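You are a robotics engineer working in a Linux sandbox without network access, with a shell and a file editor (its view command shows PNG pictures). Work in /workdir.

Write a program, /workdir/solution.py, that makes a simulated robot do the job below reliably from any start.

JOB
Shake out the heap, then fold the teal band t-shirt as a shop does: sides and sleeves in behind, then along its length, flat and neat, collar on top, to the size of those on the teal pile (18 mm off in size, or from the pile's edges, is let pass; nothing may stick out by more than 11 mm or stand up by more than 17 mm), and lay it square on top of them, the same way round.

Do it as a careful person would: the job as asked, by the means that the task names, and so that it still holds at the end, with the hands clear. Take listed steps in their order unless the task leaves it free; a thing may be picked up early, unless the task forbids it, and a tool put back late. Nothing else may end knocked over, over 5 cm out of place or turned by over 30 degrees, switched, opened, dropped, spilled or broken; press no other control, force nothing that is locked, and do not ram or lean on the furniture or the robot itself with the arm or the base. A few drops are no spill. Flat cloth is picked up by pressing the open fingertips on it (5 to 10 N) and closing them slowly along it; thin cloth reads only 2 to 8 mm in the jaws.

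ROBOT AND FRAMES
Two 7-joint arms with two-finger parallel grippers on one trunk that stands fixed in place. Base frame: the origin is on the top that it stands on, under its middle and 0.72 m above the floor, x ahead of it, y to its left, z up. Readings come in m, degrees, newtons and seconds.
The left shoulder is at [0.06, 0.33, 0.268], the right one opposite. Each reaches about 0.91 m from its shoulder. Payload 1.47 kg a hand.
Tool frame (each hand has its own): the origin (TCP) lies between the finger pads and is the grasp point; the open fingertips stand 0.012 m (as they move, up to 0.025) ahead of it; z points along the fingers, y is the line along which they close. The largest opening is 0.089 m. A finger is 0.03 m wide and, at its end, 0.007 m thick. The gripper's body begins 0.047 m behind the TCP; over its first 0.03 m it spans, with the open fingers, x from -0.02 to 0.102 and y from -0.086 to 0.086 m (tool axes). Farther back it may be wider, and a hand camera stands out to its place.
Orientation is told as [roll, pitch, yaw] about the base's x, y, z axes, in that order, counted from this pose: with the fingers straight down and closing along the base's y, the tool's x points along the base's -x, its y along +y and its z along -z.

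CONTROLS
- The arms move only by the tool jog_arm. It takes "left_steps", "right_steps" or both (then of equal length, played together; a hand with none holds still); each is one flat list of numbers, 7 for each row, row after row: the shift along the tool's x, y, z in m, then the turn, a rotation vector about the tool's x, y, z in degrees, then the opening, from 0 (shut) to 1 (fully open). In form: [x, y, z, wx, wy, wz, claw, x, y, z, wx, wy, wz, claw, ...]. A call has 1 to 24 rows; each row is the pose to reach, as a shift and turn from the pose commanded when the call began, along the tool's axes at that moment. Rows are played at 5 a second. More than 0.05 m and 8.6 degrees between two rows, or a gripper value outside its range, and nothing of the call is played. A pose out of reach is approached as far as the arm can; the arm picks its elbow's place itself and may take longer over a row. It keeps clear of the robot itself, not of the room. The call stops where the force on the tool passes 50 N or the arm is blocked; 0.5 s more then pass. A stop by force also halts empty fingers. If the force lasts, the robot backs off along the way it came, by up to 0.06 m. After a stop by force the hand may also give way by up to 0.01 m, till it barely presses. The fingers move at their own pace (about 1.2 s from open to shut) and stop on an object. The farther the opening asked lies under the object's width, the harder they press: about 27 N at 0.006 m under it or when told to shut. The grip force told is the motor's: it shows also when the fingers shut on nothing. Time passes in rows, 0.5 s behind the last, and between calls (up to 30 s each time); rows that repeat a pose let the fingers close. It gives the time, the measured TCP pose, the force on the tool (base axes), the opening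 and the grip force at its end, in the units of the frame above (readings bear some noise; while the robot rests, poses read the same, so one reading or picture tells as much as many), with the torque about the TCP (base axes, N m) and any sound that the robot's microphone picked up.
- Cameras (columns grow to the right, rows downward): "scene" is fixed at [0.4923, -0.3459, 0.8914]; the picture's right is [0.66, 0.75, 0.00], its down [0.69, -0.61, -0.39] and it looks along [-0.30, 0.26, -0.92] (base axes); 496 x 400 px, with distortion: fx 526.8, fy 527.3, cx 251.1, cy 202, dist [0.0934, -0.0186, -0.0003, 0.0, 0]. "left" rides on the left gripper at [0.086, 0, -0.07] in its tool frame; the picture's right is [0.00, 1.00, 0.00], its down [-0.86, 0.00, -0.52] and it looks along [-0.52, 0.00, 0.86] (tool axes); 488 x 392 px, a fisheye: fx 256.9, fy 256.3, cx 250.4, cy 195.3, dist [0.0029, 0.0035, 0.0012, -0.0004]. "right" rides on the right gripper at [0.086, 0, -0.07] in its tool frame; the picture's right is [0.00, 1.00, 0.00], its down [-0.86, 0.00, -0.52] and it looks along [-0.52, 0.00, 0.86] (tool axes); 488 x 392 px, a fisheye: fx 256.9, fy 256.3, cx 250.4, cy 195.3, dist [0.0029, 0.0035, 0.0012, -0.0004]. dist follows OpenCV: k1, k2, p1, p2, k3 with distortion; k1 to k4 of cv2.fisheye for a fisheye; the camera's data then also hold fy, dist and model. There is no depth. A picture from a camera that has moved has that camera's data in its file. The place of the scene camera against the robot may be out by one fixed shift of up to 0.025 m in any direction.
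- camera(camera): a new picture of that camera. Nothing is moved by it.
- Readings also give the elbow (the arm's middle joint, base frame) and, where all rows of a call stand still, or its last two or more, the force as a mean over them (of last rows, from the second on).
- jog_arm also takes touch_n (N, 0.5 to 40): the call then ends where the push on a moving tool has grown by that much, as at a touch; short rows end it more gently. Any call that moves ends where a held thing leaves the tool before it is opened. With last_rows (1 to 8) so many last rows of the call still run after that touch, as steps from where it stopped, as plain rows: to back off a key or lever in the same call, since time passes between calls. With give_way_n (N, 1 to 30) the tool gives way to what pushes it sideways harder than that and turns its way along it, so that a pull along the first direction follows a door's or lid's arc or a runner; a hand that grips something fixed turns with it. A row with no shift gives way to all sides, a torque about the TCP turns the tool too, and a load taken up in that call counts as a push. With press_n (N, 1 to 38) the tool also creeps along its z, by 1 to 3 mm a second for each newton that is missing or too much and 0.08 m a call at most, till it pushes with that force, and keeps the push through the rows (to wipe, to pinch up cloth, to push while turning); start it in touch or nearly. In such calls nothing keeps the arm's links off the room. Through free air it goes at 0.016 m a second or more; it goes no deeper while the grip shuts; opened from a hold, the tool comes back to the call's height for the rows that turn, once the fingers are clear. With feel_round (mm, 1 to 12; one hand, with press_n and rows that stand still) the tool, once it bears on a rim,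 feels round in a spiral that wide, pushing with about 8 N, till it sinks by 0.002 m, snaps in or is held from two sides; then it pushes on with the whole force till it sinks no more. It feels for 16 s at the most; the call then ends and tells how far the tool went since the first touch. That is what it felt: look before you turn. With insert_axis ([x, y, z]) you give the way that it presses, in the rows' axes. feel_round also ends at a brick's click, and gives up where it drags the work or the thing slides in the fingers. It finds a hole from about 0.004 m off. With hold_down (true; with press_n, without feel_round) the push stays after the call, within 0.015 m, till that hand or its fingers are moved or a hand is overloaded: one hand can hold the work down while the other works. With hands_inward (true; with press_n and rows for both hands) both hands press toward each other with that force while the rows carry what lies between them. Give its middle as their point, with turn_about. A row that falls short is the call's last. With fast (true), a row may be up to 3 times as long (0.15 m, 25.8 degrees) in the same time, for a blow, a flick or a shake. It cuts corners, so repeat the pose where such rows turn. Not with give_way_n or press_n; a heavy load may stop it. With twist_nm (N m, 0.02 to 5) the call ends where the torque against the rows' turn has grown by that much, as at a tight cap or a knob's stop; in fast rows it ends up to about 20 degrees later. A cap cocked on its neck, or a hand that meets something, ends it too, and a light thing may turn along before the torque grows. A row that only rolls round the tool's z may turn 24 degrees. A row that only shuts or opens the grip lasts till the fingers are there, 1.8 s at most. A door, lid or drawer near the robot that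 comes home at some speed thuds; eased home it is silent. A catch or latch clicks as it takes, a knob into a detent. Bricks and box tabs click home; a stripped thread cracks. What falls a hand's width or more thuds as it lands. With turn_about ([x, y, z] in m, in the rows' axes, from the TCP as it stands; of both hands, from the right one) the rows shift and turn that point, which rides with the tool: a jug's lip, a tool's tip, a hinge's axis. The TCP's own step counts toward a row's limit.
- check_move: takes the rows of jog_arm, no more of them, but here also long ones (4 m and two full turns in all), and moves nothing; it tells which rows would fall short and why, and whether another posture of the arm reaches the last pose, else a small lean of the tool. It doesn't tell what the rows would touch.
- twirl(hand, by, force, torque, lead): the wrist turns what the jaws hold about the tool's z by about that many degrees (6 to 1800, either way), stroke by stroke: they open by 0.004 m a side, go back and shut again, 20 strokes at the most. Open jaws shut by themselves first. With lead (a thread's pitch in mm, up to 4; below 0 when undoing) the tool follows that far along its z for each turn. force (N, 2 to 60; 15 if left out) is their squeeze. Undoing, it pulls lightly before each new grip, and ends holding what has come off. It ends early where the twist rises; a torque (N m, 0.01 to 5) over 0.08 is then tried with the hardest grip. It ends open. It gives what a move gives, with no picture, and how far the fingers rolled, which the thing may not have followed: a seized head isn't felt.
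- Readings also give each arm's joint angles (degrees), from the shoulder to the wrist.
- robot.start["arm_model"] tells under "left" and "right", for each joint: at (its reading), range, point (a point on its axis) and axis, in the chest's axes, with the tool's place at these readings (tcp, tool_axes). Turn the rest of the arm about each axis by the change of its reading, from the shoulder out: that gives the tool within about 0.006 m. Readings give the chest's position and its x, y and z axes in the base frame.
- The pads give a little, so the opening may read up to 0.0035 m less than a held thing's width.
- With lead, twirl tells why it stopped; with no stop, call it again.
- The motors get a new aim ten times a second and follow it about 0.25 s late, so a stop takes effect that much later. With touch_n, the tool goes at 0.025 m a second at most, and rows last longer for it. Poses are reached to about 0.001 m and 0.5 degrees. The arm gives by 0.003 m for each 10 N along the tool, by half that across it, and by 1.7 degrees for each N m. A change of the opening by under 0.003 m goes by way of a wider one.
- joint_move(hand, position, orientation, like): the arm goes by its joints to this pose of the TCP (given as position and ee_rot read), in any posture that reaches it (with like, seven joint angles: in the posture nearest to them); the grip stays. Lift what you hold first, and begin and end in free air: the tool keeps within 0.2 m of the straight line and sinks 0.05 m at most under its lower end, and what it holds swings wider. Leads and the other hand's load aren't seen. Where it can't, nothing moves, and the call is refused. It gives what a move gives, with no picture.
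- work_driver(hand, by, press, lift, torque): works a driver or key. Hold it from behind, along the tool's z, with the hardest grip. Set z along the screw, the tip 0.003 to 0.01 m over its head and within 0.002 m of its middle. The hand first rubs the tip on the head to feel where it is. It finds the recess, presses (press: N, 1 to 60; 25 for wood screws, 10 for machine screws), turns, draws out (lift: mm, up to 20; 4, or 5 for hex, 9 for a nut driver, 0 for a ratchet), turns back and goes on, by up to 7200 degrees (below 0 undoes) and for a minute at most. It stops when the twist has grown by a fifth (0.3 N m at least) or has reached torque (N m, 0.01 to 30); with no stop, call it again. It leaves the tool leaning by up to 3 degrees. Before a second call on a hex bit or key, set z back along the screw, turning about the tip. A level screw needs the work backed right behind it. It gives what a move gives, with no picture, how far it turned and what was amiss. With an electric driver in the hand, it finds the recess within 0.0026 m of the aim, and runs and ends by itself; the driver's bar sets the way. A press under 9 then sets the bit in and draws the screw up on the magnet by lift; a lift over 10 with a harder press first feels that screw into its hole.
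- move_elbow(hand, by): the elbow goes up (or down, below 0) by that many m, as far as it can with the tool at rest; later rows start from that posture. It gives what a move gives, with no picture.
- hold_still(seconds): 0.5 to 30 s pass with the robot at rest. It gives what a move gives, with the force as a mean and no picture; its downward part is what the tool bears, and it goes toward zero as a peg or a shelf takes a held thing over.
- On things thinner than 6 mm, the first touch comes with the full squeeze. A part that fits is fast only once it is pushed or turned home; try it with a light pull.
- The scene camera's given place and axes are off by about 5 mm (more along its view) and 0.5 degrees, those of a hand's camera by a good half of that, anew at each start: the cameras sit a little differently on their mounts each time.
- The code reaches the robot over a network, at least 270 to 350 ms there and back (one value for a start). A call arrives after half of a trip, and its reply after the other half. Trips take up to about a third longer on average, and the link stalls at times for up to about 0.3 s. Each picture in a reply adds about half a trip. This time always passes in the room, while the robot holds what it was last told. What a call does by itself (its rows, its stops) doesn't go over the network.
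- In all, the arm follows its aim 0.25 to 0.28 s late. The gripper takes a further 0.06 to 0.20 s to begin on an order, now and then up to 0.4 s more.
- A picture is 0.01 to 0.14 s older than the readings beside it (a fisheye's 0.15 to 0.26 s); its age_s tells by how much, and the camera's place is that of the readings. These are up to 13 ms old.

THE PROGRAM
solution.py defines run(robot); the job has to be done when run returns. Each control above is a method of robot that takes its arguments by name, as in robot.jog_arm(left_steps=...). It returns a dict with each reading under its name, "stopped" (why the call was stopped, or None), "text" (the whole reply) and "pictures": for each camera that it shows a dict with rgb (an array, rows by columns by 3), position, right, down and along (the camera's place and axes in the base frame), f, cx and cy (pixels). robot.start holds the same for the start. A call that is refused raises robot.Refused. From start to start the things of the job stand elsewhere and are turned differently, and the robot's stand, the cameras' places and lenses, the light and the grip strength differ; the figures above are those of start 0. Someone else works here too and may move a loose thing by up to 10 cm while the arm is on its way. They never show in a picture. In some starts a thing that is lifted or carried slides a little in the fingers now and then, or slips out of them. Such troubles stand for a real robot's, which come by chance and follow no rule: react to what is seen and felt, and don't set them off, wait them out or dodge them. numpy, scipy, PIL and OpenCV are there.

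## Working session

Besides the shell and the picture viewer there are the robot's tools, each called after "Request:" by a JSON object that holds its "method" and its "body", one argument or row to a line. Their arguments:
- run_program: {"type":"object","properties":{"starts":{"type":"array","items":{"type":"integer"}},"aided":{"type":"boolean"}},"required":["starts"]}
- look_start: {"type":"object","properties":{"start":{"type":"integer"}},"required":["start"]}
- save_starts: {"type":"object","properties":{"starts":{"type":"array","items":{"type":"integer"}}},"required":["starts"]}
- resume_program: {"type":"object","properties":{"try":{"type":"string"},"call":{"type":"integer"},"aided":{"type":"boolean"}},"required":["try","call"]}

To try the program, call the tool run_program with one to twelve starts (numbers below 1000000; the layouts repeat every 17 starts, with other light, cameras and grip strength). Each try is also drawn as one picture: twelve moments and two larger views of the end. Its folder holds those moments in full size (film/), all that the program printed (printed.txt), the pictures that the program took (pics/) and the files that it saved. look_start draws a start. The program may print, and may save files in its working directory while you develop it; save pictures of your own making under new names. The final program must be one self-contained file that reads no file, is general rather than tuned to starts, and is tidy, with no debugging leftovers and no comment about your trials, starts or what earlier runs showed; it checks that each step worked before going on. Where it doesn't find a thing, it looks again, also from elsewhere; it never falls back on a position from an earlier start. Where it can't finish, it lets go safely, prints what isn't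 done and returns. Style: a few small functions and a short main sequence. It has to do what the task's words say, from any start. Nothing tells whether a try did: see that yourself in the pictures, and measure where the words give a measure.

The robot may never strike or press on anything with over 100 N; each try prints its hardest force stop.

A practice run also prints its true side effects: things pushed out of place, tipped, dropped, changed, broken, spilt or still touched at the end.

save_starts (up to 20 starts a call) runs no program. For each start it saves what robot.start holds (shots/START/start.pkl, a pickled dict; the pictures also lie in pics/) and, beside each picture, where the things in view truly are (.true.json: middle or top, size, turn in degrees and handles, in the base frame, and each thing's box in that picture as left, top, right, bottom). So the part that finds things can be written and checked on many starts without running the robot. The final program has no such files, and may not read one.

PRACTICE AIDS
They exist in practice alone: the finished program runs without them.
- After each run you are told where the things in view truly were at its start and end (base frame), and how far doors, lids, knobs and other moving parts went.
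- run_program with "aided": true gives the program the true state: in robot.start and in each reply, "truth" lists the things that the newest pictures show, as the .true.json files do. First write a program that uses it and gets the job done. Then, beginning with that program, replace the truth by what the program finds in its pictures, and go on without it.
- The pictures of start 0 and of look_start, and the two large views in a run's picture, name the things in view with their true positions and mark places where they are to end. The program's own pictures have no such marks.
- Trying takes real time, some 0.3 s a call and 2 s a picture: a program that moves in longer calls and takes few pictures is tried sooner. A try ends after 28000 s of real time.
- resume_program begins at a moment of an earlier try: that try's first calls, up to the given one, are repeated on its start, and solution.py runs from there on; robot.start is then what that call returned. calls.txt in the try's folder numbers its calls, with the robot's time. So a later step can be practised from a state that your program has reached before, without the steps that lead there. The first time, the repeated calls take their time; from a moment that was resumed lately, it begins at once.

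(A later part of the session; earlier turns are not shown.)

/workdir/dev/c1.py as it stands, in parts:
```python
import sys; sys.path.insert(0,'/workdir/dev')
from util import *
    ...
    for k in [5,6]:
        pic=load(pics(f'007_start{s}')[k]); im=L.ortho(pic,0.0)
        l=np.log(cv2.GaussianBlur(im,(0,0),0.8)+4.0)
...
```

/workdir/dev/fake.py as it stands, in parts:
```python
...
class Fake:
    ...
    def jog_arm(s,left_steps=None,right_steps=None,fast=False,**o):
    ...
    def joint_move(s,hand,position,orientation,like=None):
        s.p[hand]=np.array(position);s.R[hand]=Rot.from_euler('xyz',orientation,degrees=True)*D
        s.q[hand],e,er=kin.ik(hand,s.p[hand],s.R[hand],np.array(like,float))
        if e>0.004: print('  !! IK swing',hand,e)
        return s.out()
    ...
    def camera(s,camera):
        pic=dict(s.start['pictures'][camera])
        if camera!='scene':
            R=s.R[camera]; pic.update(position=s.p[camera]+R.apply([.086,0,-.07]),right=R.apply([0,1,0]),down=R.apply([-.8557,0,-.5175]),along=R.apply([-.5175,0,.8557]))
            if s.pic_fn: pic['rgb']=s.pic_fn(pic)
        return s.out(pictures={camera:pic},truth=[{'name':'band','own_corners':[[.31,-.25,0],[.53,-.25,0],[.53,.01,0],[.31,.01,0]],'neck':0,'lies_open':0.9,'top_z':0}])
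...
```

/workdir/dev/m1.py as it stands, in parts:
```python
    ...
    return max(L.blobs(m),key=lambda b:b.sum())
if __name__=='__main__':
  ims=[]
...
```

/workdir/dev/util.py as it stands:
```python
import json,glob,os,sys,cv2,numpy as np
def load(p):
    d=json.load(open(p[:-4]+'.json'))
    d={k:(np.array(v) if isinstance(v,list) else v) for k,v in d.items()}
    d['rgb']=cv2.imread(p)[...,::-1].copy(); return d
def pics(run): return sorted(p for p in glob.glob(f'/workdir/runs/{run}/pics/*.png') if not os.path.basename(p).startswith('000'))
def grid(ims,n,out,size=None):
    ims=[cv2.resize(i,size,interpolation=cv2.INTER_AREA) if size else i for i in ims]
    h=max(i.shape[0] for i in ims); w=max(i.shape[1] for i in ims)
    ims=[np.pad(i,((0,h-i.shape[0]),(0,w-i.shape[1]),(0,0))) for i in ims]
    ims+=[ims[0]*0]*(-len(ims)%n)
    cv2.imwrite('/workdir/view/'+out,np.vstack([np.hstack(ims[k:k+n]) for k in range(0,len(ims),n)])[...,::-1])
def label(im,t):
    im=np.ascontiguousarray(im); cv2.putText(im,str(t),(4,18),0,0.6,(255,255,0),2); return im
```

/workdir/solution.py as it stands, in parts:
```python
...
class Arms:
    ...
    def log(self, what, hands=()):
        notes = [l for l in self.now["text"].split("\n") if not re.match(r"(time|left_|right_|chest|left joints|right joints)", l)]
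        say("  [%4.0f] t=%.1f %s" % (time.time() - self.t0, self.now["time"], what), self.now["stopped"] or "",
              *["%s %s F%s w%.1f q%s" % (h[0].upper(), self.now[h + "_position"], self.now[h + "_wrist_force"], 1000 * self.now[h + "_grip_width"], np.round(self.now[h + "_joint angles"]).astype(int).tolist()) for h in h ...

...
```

```bash
mkdir -p /workdir/src; cd /workdir/src
cat > a_arms.py <<'E'
"""Shake out a heaped t-shirt, fold it as a shop does and lay it on the pile.

Points and directions on the table are complex numbers: x + iy in the base frame.
"""
from itertools import combinations, product
from types import SimpleNamespace

import cv2
import numpy as np
from scipy import ndimage
from scipy.spatial.transform import Rotation as Rot

HANDS = ("left", "right")
SIDE = {"left": 1, "right": -1}
SHOULDER = {hand: 0.06 + 0.33j * SIDE[hand] for hand in HANDS}
UP = np.array([0.0, 0.0, 1.0])
TIP = 0.0245                      # the nearly shut fingertips, ahead of the TCP
WIDTH, LENGTH, PILE_TOP = 0.215, 0.244, 0.041


class Setback(Exception):
    """A step did not work; the shirt has to be put down and looked at again."""


# ---------------------------------------------------------------- moving

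def unit(z):
    return z / abs(z)


def xyz(p, z=0.0):
    return np.array([p.real, p.imag, z])


def upright(heading):
    """The tool with its fingers straight down and its camera toward heading."""
    return Rot.from_euler("xz", [np.pi, np.angle(heading)])


def pose(hand, p, z, heading=None, lean=0j, claw=None):
    """The fingers lean by lean (degrees), and to or from the shoulder as far as the reach asks."""
    out = unit(p - SHOULDER[hand])
    extra = np.array(sorted(range(-35, 66), key=abs))
    tilts = lean + extra * out
    turns = Rot.from_rotvec(xyz(-1j) * tilts.real[:, None] + xyz(1) * tilts.imag[:, None], degrees=True)
    wrist = xyz(p - SHOULDER[hand], z - 0.268) + turns.apply(0.247 * UP - 0.076 * xyz(out))
    far = np.linalg.norm(wrist, axis=1)
    strain = np.max([far - 0.62, 0.17 - far, 0.12 - wrist @ xyz(out), 0 * far], axis=0)
    return xyz(p, z), turns[int(strain.argmin())] * upright(out if heading is None else heading), claw


class Arms:
    """Keeps the commanded poses and turns goals in the base frame into rows."""

    def __init__(self, robot):
        self.robot, self.now = robot, dict(robot.start)
        self.pos, self.rot, self.claw, self.heading = {}, {}, {}, {}
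        for hand in HANDS:
            self.sync(hand)
            self.claw[hand] = 0.0 if self.now[hand + "_grasp_force"] > 5 else 1.0

    def sync(self, hand):
        push = self.now[hand + "_wrist_force"][2]
        self.pos[hand] = np.array(self.now[hand + "_position"]) - UP * 0.0003 * push * (push > 2)
        self.rot[hand] = Rot.from_euler("xyz", self.now[hand + "_ee_rot"], degrees=True) * upright(-1)

    def at(self, hand):
        return complex(*self.pos[hand][:2])

    def holds(self, hand):
        return self.claw[hand] == 0 and self.now[hand + "_grip_width"] > 0.001

    def play(self, rows, **options):
        """rows: for each hand, a (position, rotation, claw) for each row."""
        for first in range(0, len(next(iter(rows.values()))), 24):
            part = {hand: poses[first:first + 24] for hand, poses in rows.items()}
            steps = {}
            for hand, poses in part.items():
                back = self.rot[hand].inv()
                steps[hand + "_steps"] = [float(v) for p, r, claw in poses for v in
                                          (*back.apply(p - self.pos[hand]), *(back * r).as_rotvec(degrees=True), claw)]
            self.now.update(self.robot.jog_arm(**steps, **options))
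            stopped = self.now["stopped"]
            for hand, poses in part.items():
                self.pos[hand], self.rot[hand], self.claw[hand] = poses[-1]
                if stopped or "press_n" in options or np.linalg.norm(self.pos[hand] - self.now[hand + "_position"]) > 0.008:
                    self.sync(hand)
            if stopped and "touch_n" in options and "as was asked" in stopped:
                return
            if stopped:
                raise Setback(stopped)

    def go(self, goals, step=0.045, **options):
        """goals: for each hand, a list of (position, rotation, claw); what is None or left out stays."""
        rows = {hand: [(self.pos[hand], self.rot[hand], self.claw[hand])] for hand in goals}
        for k in range(max(map(len, goals.values()))):
            legs = {}
            for hand, way in goals.items():
                old = rows[hand][-1]
                goal = (*(way[k] if k < len(way) else ()), None, None, None)
                p, r, claw = (o if g is None else g for g, o in zip(goal, old))
                legs[hand] = old, p - old[0], (old[1].inv() * r).as_rotvec(), claw
            n = max(int(np.ceil(max(np.linalg.norm(shift) / step, np.linalg.norm(spin) / 0.145, 1)))
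                    for _, shift, spin, _ in legs.values())
            for hand, (old, shift, spin, claw) in legs.items():
                rows[hand] += [(old[0] + shift * t, old[1] * Rot.from_rotvec(spin * t), claw) for t in np.arange(1, n + 1) / n]
        self.play({hand: poses[1:] for hand, poses in rows.items()}, **options)

    def swing(self, hand, goal):
        """Goes by the joints, into the posture that leaves the wrist free to turn both ways."""
        azimuth = np.angle(complex(*goal[0][:2]) - SHOULDER[hand], deg=True)
        self.now.update(self.robot.joint_move(
            hand=hand, position=goal[0].tolist(), like=[float(-SIDE[hand] * azimuth), 0, 0, 90, 0, 70, 0],
            orientation=(goal[1] * upright(-1).inv()).as_euler("xyz", degrees=True).tolist()))
        self.sync(hand)

    def picture(self, camera):
        return self.robot.camera(camera=camera)["pictures"][camera]

E
cat > b_see.py <<'E'

# ---------------------------------------------------------------- seeing

CELL, CORNER = 0.002, 0.85 + 0.65j
GRID = CORNER - CELL * (np.arange(450)[:, None] + 1j * np.arange(660))

# The flat shirt, from the middle of its neck: real toward the hem, imaginary across.
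NECK, SLEEVE, HEM = 0.053j, 0.122 + 0.258j, 0.475 + 0.1725j
TOP_EDGE = np.array([0.035 - 0.1j, 0.014 - 0.064j, -NECK, 0.012 - 0.03j, 0.015, 0.012 + 0.03j, NECK,
                     0.014 + 0.064j, 0.055 + 0.142j, SLEEVE, 0.19 + 0.221j])
HEM_CORNER = np.array([HEM - 0.12, HEM, HEM - 0.12j])


def from_above(pic, z):
    """The fisheye picture laid on GRID at height z."""
    rays = np.dstack([GRID.real, GRID.imag, np.full(GRID.shape, z)]) - pic["position"]
    x, y, depth = (rays @ pic[axis] for axis in ("right", "down", "along"))
    r = np.hypot(x, y) + 1e-12
    t = np.arctan2(r, depth)
    scale = t * np.polyval([*pic["dist"][3::-1], 1], t * t) / r
    return cv2.remap(pic["rgb"], (x * scale * pic["f"] + pic["cx"]).astype("f4"),
                     (y * scale * pic["fy"] + pic["cy"]).astype("f4"), cv2.INTER_LINEAR)


def greenness(pic, z):
    """Green against red, counted from the table's: about 0.56 on the shirt, 0.8 on the pile; nan where unseen."""
    rgb = from_above(pic, z)
    red, green, _ = np.moveaxis(np.log(cv2.GaussianBlur(rgb, (0, 0), 0.7) + 4.0), -1, 0)
    seen = ndimage.binary_erosion(rgb.any(axis=2), iterations=2)
    near = seen & (abs(GRID.real - 0.33) < 0.18) & (abs(GRID.imag) < 0.4)
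    bright = near & (red > np.percentile(red[near], 75))
    return np.where(seen, green - red - np.median((green - red)[bright]), np.nan)


def largest(mask):
    labels, count = ndimage.label(mask)
    return labels == 1 + np.bincount(labels.ravel(), minlength=2)[1:].argmax() if count else mask


def hull(mask):
    filled = np.zeros(mask.shape, "u1")
    if mask.any():
        cv2.fillConvexPoly(filled, cv2.convexHull(cv2.findNonZero(mask.astype("u1"))), 1)
    return filled > 0


def pile_patch(green):
    return hull(largest(ndimage.binary_opening(green > 0.7, iterations=3)))


def inside(mask, p):
    cell = (CORNER - np.asarray(p)) / CELL
    return mask[np.clip(np.rint(cell.real).astype(int), 0, mask.shape[0] - 1),
                np.clip(np.rint(cell.imag).astype(int), 0, mask.shape[1] - 1)]


def resample(line):
    way = np.r_[0, np.cumsum(abs(np.diff(line)))]
    return np.interp(np.arange(0, way[-1], 0.004), way, line)


def outline(mask):
    """The edge of the mask, clockwise."""
    col, row = max(cv2.findContours(mask.astype("u1"), cv2.RETR_EXTERNAL, cv2.CHAIN_APPROX_NONE)[0], key=len)[:, 0].T
    edge = ndimage.gaussian_filter1d(GRID[row, col], 1.5, mode="wrap")
    if (edge.conj() * np.roll(edge, -1)).imag.sum() > 0:
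        edge = edge[::-1]
    return resample(np.r_[edge, edge[0]])


def cloth(teal):
    """The largest teal thing: its mask, outline, area, and the places where its print shows."""
    mask = largest(ndimage.binary_fill_holes(ndimage.binary_closing(teal, iterations=2)))
    mask = largest(ndimage.binary_opening(mask, iterations=1))
    if mask.sum() * CELL ** 2 < 0.005:
        return None
    ink = ndimage.binary_erosion(mask, iterations=4) & ~teal
    return SimpleNamespace(mask=mask, edge=outline(mask), area=mask.sum() * CELL ** 2, ink=GRID[ink],
                           face_up=ink.sum() * CELL ** 2 > 0.0008)


def rectangle(thing, long_side=None):
    """The rectangle round a thing: centre, axis (toward its print's side), length and width."""
    axes = np.exp(1j * np.radians(np.arange(0, 90, 0.5)))
    local = thing.edge[None] / axes[:, None]
    axis = axes[(np.ptp(local.real, axis=1) * np.ptp(local.imag, axis=1)).argmin()]
    toward = thing.ink.mean() - thing.edge.mean() if long_side is None else long_side
    axis = max(axis * 1j ** np.arange(4), key=lambda a: (toward / a).real)
    local = thing.edge / axis
    (near, far), (right, left) = np.percentile(local.real, [3, 95]), np.percentile(local.imag, [7, 93])
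    return SimpleNamespace(centre=axis * complex(near + far, right + left) / 2, axis=axis, length=far - near, width=left - right)


def match(edge, pattern):
    """Lays the pattern on the edge from each of its points: misfit, origin and axis of each."""
    pattern = resample(pattern)
    runs = edge[(np.arange(len(edge))[:, None] + np.arange(len(pattern))) % len(edge)]
    middles, shape = runs.mean(axis=1), pattern - pattern.mean()
    axes = unit((runs - middles[:, None]) @ shape.conj())
    misfit = np.sqrt((abs(runs - middles[:, None] - axes[:, None] * shape) ** 2).mean(axis=1))
    return misfit, middles - axes * pattern.mean(), axes


def find_side(shirt, held):
    """The neck, sleeve and hem corner of one side; not of the side toward held, if it can be helped."""
    sides = []
    for sign in (1, -1):
        def mirror(p):
            return p if sign > 0 else np.conj(p)
        top, necks, top_axes = match(shirt.edge[::sign], mirror(TOP_EDGE))
        low, origins, low_axes = match(shirt.edge[::sign], mirror(HEM_CORNER))
        hems = origins + low_axes * mirror(HEM)
        gap = abs(hems - (necks + top_axes * mirror(HEM))[:, None])
        body = mirror((np.linspace(0.08, 0.3, 5)[:, None] + 1j * np.linspace(0, 0.14, 4)).ravel())
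        bare = 1 - inside(shirt.mask, necks[:, None] + top_axes[:, None] * body).mean(axis=1)
        cost = (top + 0.02 * bare)[:, None] + 0.25 * low + 0.04 * gap + 0.004 * abs(np.angle(low_axes / top_axes[:, None]))
        i, j = np.unravel_index(cost.argmin(), cost.shape)
        axis = unit((hems[j] - necks[i]) / mirror(HEM))
        sides.append(SimpleNamespace(
            cost=cost[i, j], neck=necks[i], top_axis=top_axes[i], hem=hems[j], low_axis=low_axes[j], sign=sign,
            axis=axis, out=axis * 1j * sign, top=top[i], low=low[j], gap=gap[i, j]))
    return min(sides, key=lambda s: s.cost + 0.004 * (s.out * np.conj(held)).real)


def first_crease(shirt, side):
    """The line of the other side's fold, if that lies straight and where it belongs: a point and its direction."""
    local = (shirt.edge - side.neck) / side.axis
    along, across = local.real, local.imag * side.sign
    part = (across < -0.06) & (along > 0.07) & (along < HEM.real - 0.035)
    if part.sum() < 60:
        return None
    line = np.polyfit(along[part], across[part], 1)
    ends = np.polyval(line, [0.04, HEM.real]) + WIDTH / 2
    beyond = np.polyval(line, along) - across
    side.report = (ends, beyond.max(), -beyond[part].min())
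    if abs(ends).max() > 0.016 or beyond.max() > 0.009 or beyond[part].min() < -0.012:
        return None
    return side.neck + side.out * line[1], unit(side.axis + side.out * line[0])


def entry(shirt, p, way, depth):
    """The point that lies depth inside the cloth's edge, on the line through p along way."""
    line = p + way * np.arange(-0.06, 0.1, 0.001)
    return line[inside(shirt.mask, line).argmax()] + way * depth


def hold_spot(shirt, p, across):
    """The place nearest to p where both fingertips, closing along across, stand on cloth."""
    places = GRID[shirt.mask]
    tips = across * np.array([0.026 + 0.006j, 0.026 - 0.006j, -0.026 + 0.006j, -0.026 - 0.006j, 0.012j, -0.012j])
    off = (~inside(shirt.mask, places[:, None] + tips)).sum(axis=1)
    return places[(abs(places - p) + 0.012 * off).argmin()]


def corner_pair(shirt, last, rng):
    """Two corners of the outline with the cloth on one side of them, other than the last two held."""
    edge, places = shirt.edge, GRID[shirt.mask][::10]
    turn = -np.angle((np.roll(edge, -10) - edge) / (edge - np.roll(edge, 10)))
    peaks = np.flatnonzero((turn == ndimage.maximum_filter1d(turn, 21, mode="wrap")) & (turn > 0.9))
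    best, top = None, -np.inf
    for i, j in combinations(peaks, 2):
        p, q = edge[i], edge[j]
        share = (((places - p) / (q - p)).imag > 0).mean()
        again = all(min(abs(p - old), abs(q - old)) < 0.1 for old in last)
        score = min(turn[i], 1.7) + min(turn[j], 1.7) - 6 * min(share, 1 - share) - 3 * again + 0.3 * rng.random()
        if 0.28 < abs(p - q) < 0.57 and score > top:
            best, top = (p, q), score
    return best

E
cat > c_act.py <<'E'

# ---------------------------------------------------------------- looking

def view(hand, p, z=0.5):
    return pose(hand, p, z, lean=14 * unit(p - SHOULDER[hand]), claw=1.0)


def park(hand):
    return view(hand, 0.3 + 0.33j if hand == "left" else 0.3 - 0.5j, 0.42)


def find_pile(arms, near):
    """The left hand looks down on the pile, and once more from right above it."""
    for _ in range(3):
        arms.go({"left": [view("left", near - 0.06 * unit(near - SHOULDER["left"]), 0.42)]})
        green = greenness(arms.picture("left"), PILE_TOP)
        patch = pile_patch(green)
        pile = cloth((green > 0.4) & ndimage.binary_dilation(patch, iterations=20))
        if pile is None:
            return None
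        box = rectangle(pile, 1)
        if abs(box.centre - near) < 0.06:
            return rectangle(pile)
        near = box.centre
    return None


def survey(arms):
    """Where the table ends and where the pile lies."""
    arms.swing("right", view("right", 0.36 - 0.3j, 0.45))
    arms.swing("left", view("left", 0.36 + 0.25j, 0.42))
    green = greenness(arms.picture("right"), 0.0)
    table = ndimage.binary_opening(ndimage.median_filter(np.nan_to_num(green, nan=-1) > -0.06, 5), iterations=3)
    steps = np.arange(0, 0.55, CELL)
    far, right = (np.median([steps[inside(table, p + way * steps).argmin()] for p in starts])
                  for way, starts in ((1, 0.3 - 1j * np.linspace(0, 0.33, 12)), (-1j, np.linspace(0.2, 0.5, 12) - 0.1j)))
    return SimpleNamespace(far=0.3 + far, right=-0.1 - right, pile=find_pile(arms, 0.43 + 0.28j))


def middle(room):
    """The y of the middle of the free part of the table."""
    corners = room.pile.centre + room.pile.axis * (np.array([-1, 1]) * LENGTH - 1j * WIDTH) / 2
    left = corners.imag.min()
    return min(max(left - 0.29, (left + room.right) / 2), -0.07)


def find_shirt(arms, room, hand, z=0.004):
    green = greenness(arms.picture(hand), z)
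    table = (GRID.real < room.far + 0.03) & (GRID.imag > room.right - 0.03)
    return cloth((green > 0.28) & table & ~ndimage.binary_dilation(pile_patch(green), iterations=6))


def look(arms, room, z=0.004):
    """Lifts the hands clear and finds the shirt with the right hand's camera, else with the left's."""
    for hand, other in (HANDS[::-1], HANDS):
        goals = {hand: view(hand, complex(0.36, middle(room) + 0.08 * SIDE[hand])), other: park(other)}
        arms.go({h: [(arms.pos[h] + 0.05 * UP,)] * int(arms.pos[h][2] < 0.2) + [goal] for h, goal in goals.items()})
        shirt = find_shirt(arms, room, hand, z)
        if shirt:
            return shirt
    raise Setback("the shirt is not in sight")


# ---------------------------------------------------------------- handling cloth

def check(arms, hands):
    if not all(arms.holds(hand) for hand in hands):
        raise Setback("a hand holds no cloth")


def pinch(arms, spots, thick=0.006, claw=0.45, force=7):
    """Presses the open fingertips on the cloth and shuts them. spots: for each hand, a place and a heading."""
    goals = {}
    for hand, (p, heading) in spots.items():
        arms.heading[hand] = heading
        rot = pose(hand, p, 0.03, heading)[1]
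        x, y, z = rot.as_matrix().T
        at = xyz(p, thick + 0.015 * abs(x[2]) + 0.024 * abs(y[2])) - TIP * z
        goals[hand] = [(at + 0.09 * UP, rot, claw), (at + 0.012 * UP,), (at,)]
    arms.go(goals)
    arms.play({hand: [(arms.pos[hand], arms.rot[hand], c) for c in (claw, claw, 0.0)] for hand in spots}, press_n=force)
    check(arms, spots)


def let_go(arms, hands, claw=0.4):
    """Opens the fingers and draws them back along themselves."""
    arms.go({hand: [(None, None, claw), (arms.pos[hand] + arms.rot[hand].apply([0, 0, -0.04]),)] for hand in hands})


def shake(arms, hands, stroke):
    arms.play({hand: [(arms.pos[hand] - np.array(stroke) * k, arms.rot[hand], 0.0) for k in (1, 0, 1, 0)] for hand in hands}, fast=True)
    check(arms, hands)


def wrist_turn(hand, p, heading):
    return np.angle(heading / (p - SHOULDER[hand]))


class Pair:
    """Both hands on the cloth, their jaws across the line between them; line points from the right to the left."""

    def __init__(self, arms):
        self.arms = arms
        left, right = (arms.at(hand) for hand in HANDS)
        self.half, self.line = abs(left - right) / 2, unit(left - right)
        self.twist = {hand: arms.heading[hand] / self.line for hand in HANDS}
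        self.centre, self.z, self.lean = (left + right) / 2, arms.pos["left"][2], 0j

    @classmethod
    def take(cls, arms, left, right, end_centre, end_line, **how):
        """Pinches both places, the cameras turned so that the wrists can follow to the end of the carry."""
        line, half = unit(left - right), abs(left - right) / 2
        turn = np.angle(end_line / line)

        def strain(twists):
            worst = []
            for hand, p, twist in zip(HANDS, (left, right), twists):
                first = wrist_turn(hand, p, twist * line)
                swing = np.angle((end_centre + SIDE[hand] * half * end_line - SHOULDER[hand]) / (p - SHOULDER[hand]))
                worst.append(max(abs(first), abs(first + turn - swing)))
            return max(worst) + 0.1 * sum(worst) + 10 * (twists == (-1, 1) and half < 0.17)

        twists = min(product((1, -1), repeat=2), key=strain)
        pinch(arms, {hand: (p, twist * line) for hand, p, twist in zip(HANDS, (left, right), twists)}, **how)
        return cls(arms)

    def carry(self, *stations, step=0.045, **options):
        """stations: (centre, height, line, lean) each."""
        goals = {hand: [] for hand in HANDS}
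        for centre, z, line, lean in stations:
            turn = np.angle(line / self.line)
            n = int(max(np.hypot(abs(centre - self.centre) + abs(turn) * self.half, z - self.z) / step, abs(turn) / 0.13)) + 1
            for t, hand in product(np.arange(1, n + 1) / n, HANDS):
                now = self.line * np.exp(1j * turn * t)
                goals[hand].append(pose(hand, self.centre + (centre - self.centre) * t + SIDE[hand] * self.half * now,
                                        self.z + (z - self.z) * t, self.twist[hand] * now, self.lean + (lean - self.lean) * t))
            self.centre, self.z, self.line, self.lean = centre, z, line, lean
        self.arms.go(goals, step=0.0495, **options)
        check(self.arms, HANDS)

    def stretch(self, most):
        """Draws the hands apart till the cloth is taut."""
        arms = self.arms
        arms.go({hand: [(arms.pos[hand] + xyz(SIDE[hand] * most * self.line),)] for hand in HANDS}, step=0.01, touch_n=2.5)
        self.half = abs(arms.at("left") - arms.at("right")) / 2 - 0.011
        self.carry((self.centre, self.z, self.line, self.lean))


def left_and_right(p, q):
    """Shares two places out to the hands; on the right of the table the left hand takes the farther."""
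    leftward = 1j + 2 * max(-(p + q).imag / 2, 0)
    return (p, q) if ((p - q) / leftward).real > 0 else (q, p)


def spread(pair, room, way, hang, near=0.2, shift=0.0):
    """Lifts the shirt, shakes it and lays it down, drawing it toward the robot (way -1) or away (+1)."""
    y = 1j * (middle(room) + shift)
    start, end = (0.66, near) if way < 0 else (0.17, min(room.far - 0.03, 0.6))
    pair.carry((pair.centre, 0.13, pair.line, 0j), (0.45 + y, hang + 0.1, 1j, 0j))
    pair.stretch(0.08)
    shake(pair.arms, HANDS, [0.1, 0, 0.06])
    pair.carry((start + y, hang + 0.03, 1j, 0j))
    note(pair.arms, "scene")
    pair.carry((start + y, hang, 1j, 0j), (end + y, 0.036, 1j, -20 * way * (end > 0.24)))
    let_go(pair.arms, HANDS)


def trail(arms, room, hand, hang):
    """Lets the shirt hang from one hand, shakes it and draws it out along the table, toward that hand's side."""
    other, side = HANDS[hand == "left"], SIDE[hand]
    start = complex(0.38, middle(room) - 0.2 * side)
    run = min(hang, 0.42)
    arms.go({hand: [(arms.pos[hand] + 0.1 * UP,), pose(hand, start + 0.06j * side, hang + 0.12)], other: [park(other)]})
    shake(arms, [hand], [0, 0, 0.13])
    arms.go({hand: [pose(hand, start + 1j * side * run * t, hang + 0.05 - run * t) for t in (0, 0.5, 1)]})
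    check(arms, [hand])
    arms.heading[hand] = unit(arms.at(hand) - SHOULDER[hand])


def pinch_far_end(arms, hand, shirt, held):
    """Pinches the end of the drawn-out shirt that lies farthest from the place held."""
    if shirt is None:
        raise Setback("the shirt's end is not in sight")
    tip = shirt.edge[((shirt.edge - held).imag * SIDE[hand]).argmax()]
    inward = unit(shirt.edge[abs(shirt.edge - tip) < 0.06].mean() - tip)
    spot = hold_spot(shirt, tip, 1j * inward)
    pinch(arms, {hand: (spot, min(inward, -inward, key=lambda h: abs(wrist_turn(hand, spot, h))))}, thick=0.012)
    return tip


def grab_heap(arms, hand, shirt):
    """Shuts the fingers on the top of the heap, lower each time that they find nothing."""
    top = GRID[shirt.mask][ndimage.distance_transform_edt(shirt.mask)[shirt.mask].argmax()]
    arms.go({"right": [park("right")], hand: [pose(hand, top, 0.2, claw=0.5)]})
    for z in (0.1, 0.07) if shirt.area < 0.05 else ():
        arms.go({hand: [pose(hand, top, z, claw=0.5), (None, None, 0.0)]})
        if arms.holds(hand):
            return
        arms.go({hand: [(None, None, 0.5)]})
    pinch(arms, {hand: (top, unit(top - SHOULDER[hand]))}, thick=0.02)


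def shake_out(arms, room):
    """Takes the heap by its top, then twice by the end that hangs lowest, and spreads it between two such ends."""
    grab_heap(arms, "left", look(arms, room, 0.03))
    trail(arms, room, "left", 0.34)
    held = arms.at("left")
    let_go(arms, ["left"])
    pinch_far_end(arms, "right", look(arms, room), held)
    trail(arms, room, "right", 0.56)
    arms.go({"left": [view("left", complex(0.35, middle(room) + 0.17), 0.36)]})
    tip = pinch_far_end(arms, "left", find_shirt(arms, room, "left"), arms.at("right"))
    pair = Pair(arms)
    pair.half = min(np.hypot(2 * pair.half, arms.pos["right"][2]) / 2, 0.24)
    pair.centre, pair.z = pair.centre + 0.0, 0.2
    spread(pair, room, -1, 0.36, near=0.24)


def lay_by(arms, room, shirt, p, q, hang, **where):
    """Takes the shirt by two places and lays it down with its front up."""
    left, right = left_and_right(p, q)
    pair = Pair.take(arms, left, right, complex(0.4, middle(room)), 1j, thick=0.008)
    body = ((GRID[shirt.mask].mean() - pair.centre) / pair.line).imag
    way = np.sign(body) * (1 if shirt.face_up else -1)
    spread(pair, room, way, hang, **where)
    return way


def lay_by_side(arms, room, shirt, side):
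    """Takes the shirt by the fold line of one side; front up, that side so comes to lie behind."""
    top_out, low_out = side.top_axis * 1j * side.sign, side.low_axis * 1j * side.sign
    shoulder = entry(shirt, side.neck + 0.037 * side.top_axis + WIDTH / 2 * top_out, side.top_axis, 0.02)
    if side.low < 0.008:
        hem = entry(shirt, side.hem - (HEM.imag - WIDTH / 2) * low_out, -side.low_axis, 0.018)
    else:
        hem = hold_spot(shirt, side.hem + 0.03 * (side.axis + side.out), side.out)
    shift = 0.02 * (1 if left_and_right(shoulder, hem)[0] == hem else -1)
    return lay_by(arms, room, shirt, hold_spot(shirt, shoulder, side.out), hem, 0.38, near=0.26, shift=shift)


def tuck(arms, shirt, side, crease):
    """Lifts the second fold line till side and sleeve hang down, and lays it back over them."""
    start, along = crease
    out = along * 1j * side.sign
    start += WIDTH * out
    left, right = left_and_right(entry(shirt, start + 0.037 * along, along, 0.02), entry(shirt, start + HEM.real * along, -along, 0.018))
    pair = Pair.take(arms, left, right, (left + right) / 2, unit(left - right), claw=TUCK_CLAW)
    home = pair.centre
    pair.half += 0.003
    pair.carry((home - 0.02 * out, 0.07, pair.line, 0j), (home - 0.14 * out, TUCK_HIGH, pair.line, 0j))
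    note(arms, "scene")
    pair.carry((home - 0.012 * out, 0.034, pair.line, -20 * out), step=0.025)
    let_go(arms, HANDS)


def take_strip(arms, strip, end_centre, end_axis):
    """Pinches both edges of the strip where it is to be folded along its length."""
    fold = strip.centre + strip.axis * (LENGTH + 0.004 - strip.length / 2)
    reach = strip.axis * 1j * (strip.width / 2 - 0.016)
    return Pair.take(arms, fold + reach, fold - reach, end_centre, end_axis * 1j, thick=0.01, claw=STRIP_CLAW)


def double_over(pair, centre, axis, floor):
    """Lifts the strip by its fold and lays it down double, the collar's half on top."""
    line, hang = axis * 1j, floor + LENGTH + 0.02
    pair.half += 0.002
    pair.carry((pair.centre, 0.31, pair.line, 0j), step=0.035)
    note(pair.arms, "scene", "left", "right")
    start = centre - axis * (LENGTH / 2 + 0.015)
    pair.carry((start, hang + 0.03, line, 0j), step=0.035)
    note(pair.arms, "scene", "left", "right")
    pair.carry((start, hang, line, 0j), (centre + axis * (LENGTH / 2 - 0.018), floor + 0.04, line, -10 * axis), step=0.025)
    let_go(pair.arms, HANDS, 0.45)


def move_packet(arms, packet, pile):
    """Takes the folded shirt by the corners at its collar and draws it on to the pile."""
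    edge = packet.centre - packet.axis * (packet.length / 2 - PACKET_IN)
    reach = packet.axis * 1j * (packet.width / 2 - 0.018)
    line = pile.axis * 1j
    pair = Pair.take(arms, edge + reach, edge - reach, pile.centre, line, thick=0.016, claw=PACKET_CLAW, force=9)
    pair.carry((pair.centre + 0.15 * packet.axis, 0.3, pair.line, 0j), step=0.035)
    note(arms, "scene", "left", "right")
    start = pile.centre + pile.axis * (LENGTH / 2 - 0.02)
    pair.carry((start, 0.3, line, 0j), step=0.035)
    end = pile.centre - pile.axis * (LENGTH / 2 - PACKET_IN - 0.012)
    pair.carry((start, PILE_TOP + LENGTH - 0.03, line, 0j), (end, PILE_TOP + 0.04, line, 0j), step=0.025)
    let_go(arms, HANDS, PACKET_CLAW + 0.1)


def put_down(arms, room):
    """Lays down whatever is still held, over the free part of the table."""
    held = [hand for hand in HANDS if arms.holds(hand)]
    if held and arms.pos[held[0]][2] > 0.08:
        hand = held[0]
        other = HANDS[hand == "left"]
        let_go(arms, [other])
        end = complex(0.36, middle(room) + 0.15 * SIDE[hand])
        arms.go({other: [(arms.pos[other] + 0.05 * UP,), park(other)]})
        arms.go({hand: [pose(hand, end - 0.3j * SIDE[hand], 0.45), pose(hand, end, 0.06)]})
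    let_go(arms, HANDS)

E
cat > d_main.py <<'E'

# ---------------------------------------------------------------- the job

def fold_sides(arms, room, rng, limit):
    """Works on the shirt till it lies front up with both sides behind; returns that strip."""
    held, last, tucked = 0, [], False
    while arms.now["time"] < limit:
        try:
            shirt = look(arms, room)
            if tucked and shirt.face_up:
                strip = rectangle(shirt, -(shirt.ink.mean() - shirt.edge.mean()))
                say("STRIP", strip)
                if abs(strip.width - WIDTH) < 0.03 and strip.length > 0.42:
                    return strip
            tucked = False
            side = find_side(shirt, held) if shirt.area > 0.06 else None
            flat = side and shirt.face_up and side.top < 0.008 and side.low < 0.005 and side.gap < 0.04
            crease = flat and behind and first_crease(shirt, side)
            corners = shirt.area > 0.05 and corner_pair(shirt, last, rng)
            show(shirt, side, corners)
            behind = False
            if crease:
                say("TUCK")
                tuck(arms, shirt, side, crease)
                tucked = True
            elif side and side.cost < 0.02:
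                say("SIDE")
                held, behind = lay_by_side(arms, room, shirt, side), shirt.face_up
            elif corners:
                say("CORNERS")
                across = 1j * unit(corners[0] - corners[1])
                held = lay_by(arms, room, shirt, *(hold_spot(shirt, p, across) for p in corners), 0.45)
            else:
                say("SHAKE")
                shake_out(arms, room)
                held = -1
            last = [arms.at(hand) for hand in HANDS]
        except Setback as why:
            say("SETBACK", why)
            put_down(arms, room)


def run(robot):
    arms = Arms(robot)
    room = survey(arms)
    say("ROOM", room, middle(room))
    strip = fold_sides(arms, room, np.random.default_rng(0), 215)
    if strip is None:
        look(arms, room)
        return
    pile = room.pile
    try:
        if DIRECT:
            double_over(take_strip(arms, strip, pile.centre, pile.axis), pile.centre, pile.axis, PILE_TOP)
        else:
            place = complex(0.38, middle(room))
            double_over(take_strip(arms, strip, place, 1), place, 1, 0.0)
            shirt = look(arms, room, 0.012)
            packet = rectangle(shirt, 1)
            say("PACKET", packet)
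            move_packet(arms, packet, pile)
    except Setback as why:
        say("SETBACK", why)
        let_go(arms, HANDS)
    arms.go({"right": [(arms.pos["right"] + 0.1 * UP,), view("right", 0.36 - 0.1j, 0.3)], "left": [(arms.pos["left"] + 0.1 * UP,), view("left", pile.centre - 0.06, 0.35)]})
    note(arms, "left", "right")

E
cat > z_debug.py <<'E'

# ---- development only
import os, re, time as _time
LOG = open("log.txt", "a") if "runs" in os.getcwd() else None
START = int(re.findall(r"start(\d+)", os.getcwd())[-1]) if "start" in os.getcwd() else int(os.environ.get("START", 0))
T0, LASTPIC, NSHOW = _time.time(), [None], [0]
np.set_printoptions(precision=4, suppress=True)


def say(*a):
    print(*[{k: np.round(v, 4).tolist() if not isinstance(v, tuple) else v for k, v in vars(x).items()} if isinstance(x, SimpleNamespace) and not hasattr(x, "pile") else x for x in a], file=LOG, flush=True)


def note(arms, *cams):
    for c in cams:
        arms.robot.camera(camera=c)


def show(shirt, side, corners):
    say("SEEN area %.3f up %s" % (shirt.area, shirt.face_up), side, corners)


class Logged:
    def __init__(self, robot):
        self.r, self.start, self.Refused, self.n = robot, robot.start, robot.Refused, 0

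    def __getattr__(self, name):
        def call(**k):
            r = getattr(self.r, name)(**k)
            self.n += 1
            hands = [h for h in HANDS if h + "_steps" in k or k.get("hand") == h]
            opts = {a: b for a, b in k.items() if "steps" not in a and name != "joint_move"}
            notes = [l for l in r["text"].split("\n") if re.search("reach|thud|short", l)]
            say("  [%4.0f] t=%.1f #%d %s %s" % (_time.time() - T0, r["time"], self.n, name, len(k[hands[0] + "_steps"]) // 7 if name == "jog_arm" else ""), opts or "",
                r["stopped"] if name != "camera" and r["stopped"] else "",
                *["%s %s F%s w%.1f q%s" % (h[0].upper(), r[h + "_position"], r[h + "_wrist_force"], 1000 * r[h + "_grip_width"], np.round(r[h + "_joint angles"]).astype(int).tolist()) for h in hands], *notes)
            if name == "camera":
                for o in r.get("truth", []):
                    if "band" in o["name"]:
                        say("     truth", {a: b for a, b in o.items() if a not in ("name", "box")})
            return r
        return call


_run = run


def run(robot):
    _run(Logged(robot))

E
cat > y_var.py <<'E'

import os, re
_S = int(re.findall(r"start(\d+)", os.getcwd())[-1]) if "start" in os.getcwd() else int(os.environ.get("START", 0))
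DIRECT = _S % 17 in (0, 1, 2, 7, 16, 10)
TUCK_CLAW = 0.45 if _S % 2 else 0.35
TUCK_HIGH = 0.17
STRIP_CLAW = 0.45
PACKET_IN, PACKET_CLAW = 0.045, 0.6
E
cat > /workdir/dev/build.sh <<'E'
cd /workdir/src; cat a_arms.py b_see.py c_act.py d_main.py y_var.py z_debug.py > ../solution.py
E
sh /workdir/dev/build.sh; cd /workdir; cat > dev/m2.py <<'E'
import sys; sys.path[:0]=['/workdir/dev','/workdir']
from util import *
import solution as S
from types import SimpleNamespace as NS
def px(z): c=(S.CORNER-z)/S.CELL; return (int(round(c.imag)),int(round(c.real)))
def analyse(p,held=-1,last=(),room=NS(far=0.8,right=-0.55),tag=''):
    pic=load(p); im=S.from_above(pic,0.004).copy()
    shirt=S.find_shirt(NS(picture=lambda h:pic),room,'right')
    if shirt:
        cv2.polylines(im,[np.array([px(z) for z in shirt.edge])],1,(255,255,255),1)
        side=S.find_side(shirt,held); f=(lambda p:p) if side.sign>0 else np.conj
        cv2.polylines(im,[np.array([px(side.neck+side.top_axis*p) for p in f(S.TOP_EDGE)])],0,(255,0,0),1)
        cv2.polylines(im,[np.array([px(side.hem+side.low_axis*p) for p in f(S.HEM_CORNER-S.HEM)])],0,(255,0,0),1)
        cr=S.first_crease(shirt,side)
        c=S.corner_pair(shirt,last,np.random.default_rng(0))
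        for z in c or ():
            cv2.circle(im,px(S.hold_spot(shirt,z,1j*S.unit(c[0]-c[1]))),4,(255,255,0),-1)
        S.lay_by=lambda a,r,s,p,q,*x,**k:[cv2.circle(im,px(z),4,(255,0,0),-1) for z in (p,q)]
        S.lay_by_side(None,None,shirt,side)
    im=im[60:420,155:585].copy()
    if shirt:
        cv2.putText(im,'c%.1f t%.1f l%.1f g%.0f a%.0f %s %s'%(side.cost*1e3,side.top*1e3,side.low*1e3,side.gap*1e3,shirt.area*1e3,'UP' if shirt.face_up else '','CR' if cr else ''),(5,350),0,0.6,(255,255,255),2)
        if hasattr(side,'report'): cv2.putText(im,'%.0f %.0f %.0f %.0f'%tuple(1e3*np.r_[side.report]),(5,325),0,0.6,(255,255,255),2)
    return label(im,tag)
if __name__=='__main__':
    ims=[analyse(pics(f'007_start{s}')[k],last=[0.23+0.15j,0.27-0.35j] if k==6 else [0.23+0.08j,0.23-0.28j],tag=f'{s}:{k}') for s in [9,10,13,14,15,26,27,32,24] for k in [6,10,14] if (s,k) not in [(9,14),(10,14),(14,14)]]
    grid(ims,6,'a.png',(330,276))
E
python3 dev/m2.py
```

```text
(no output)
```

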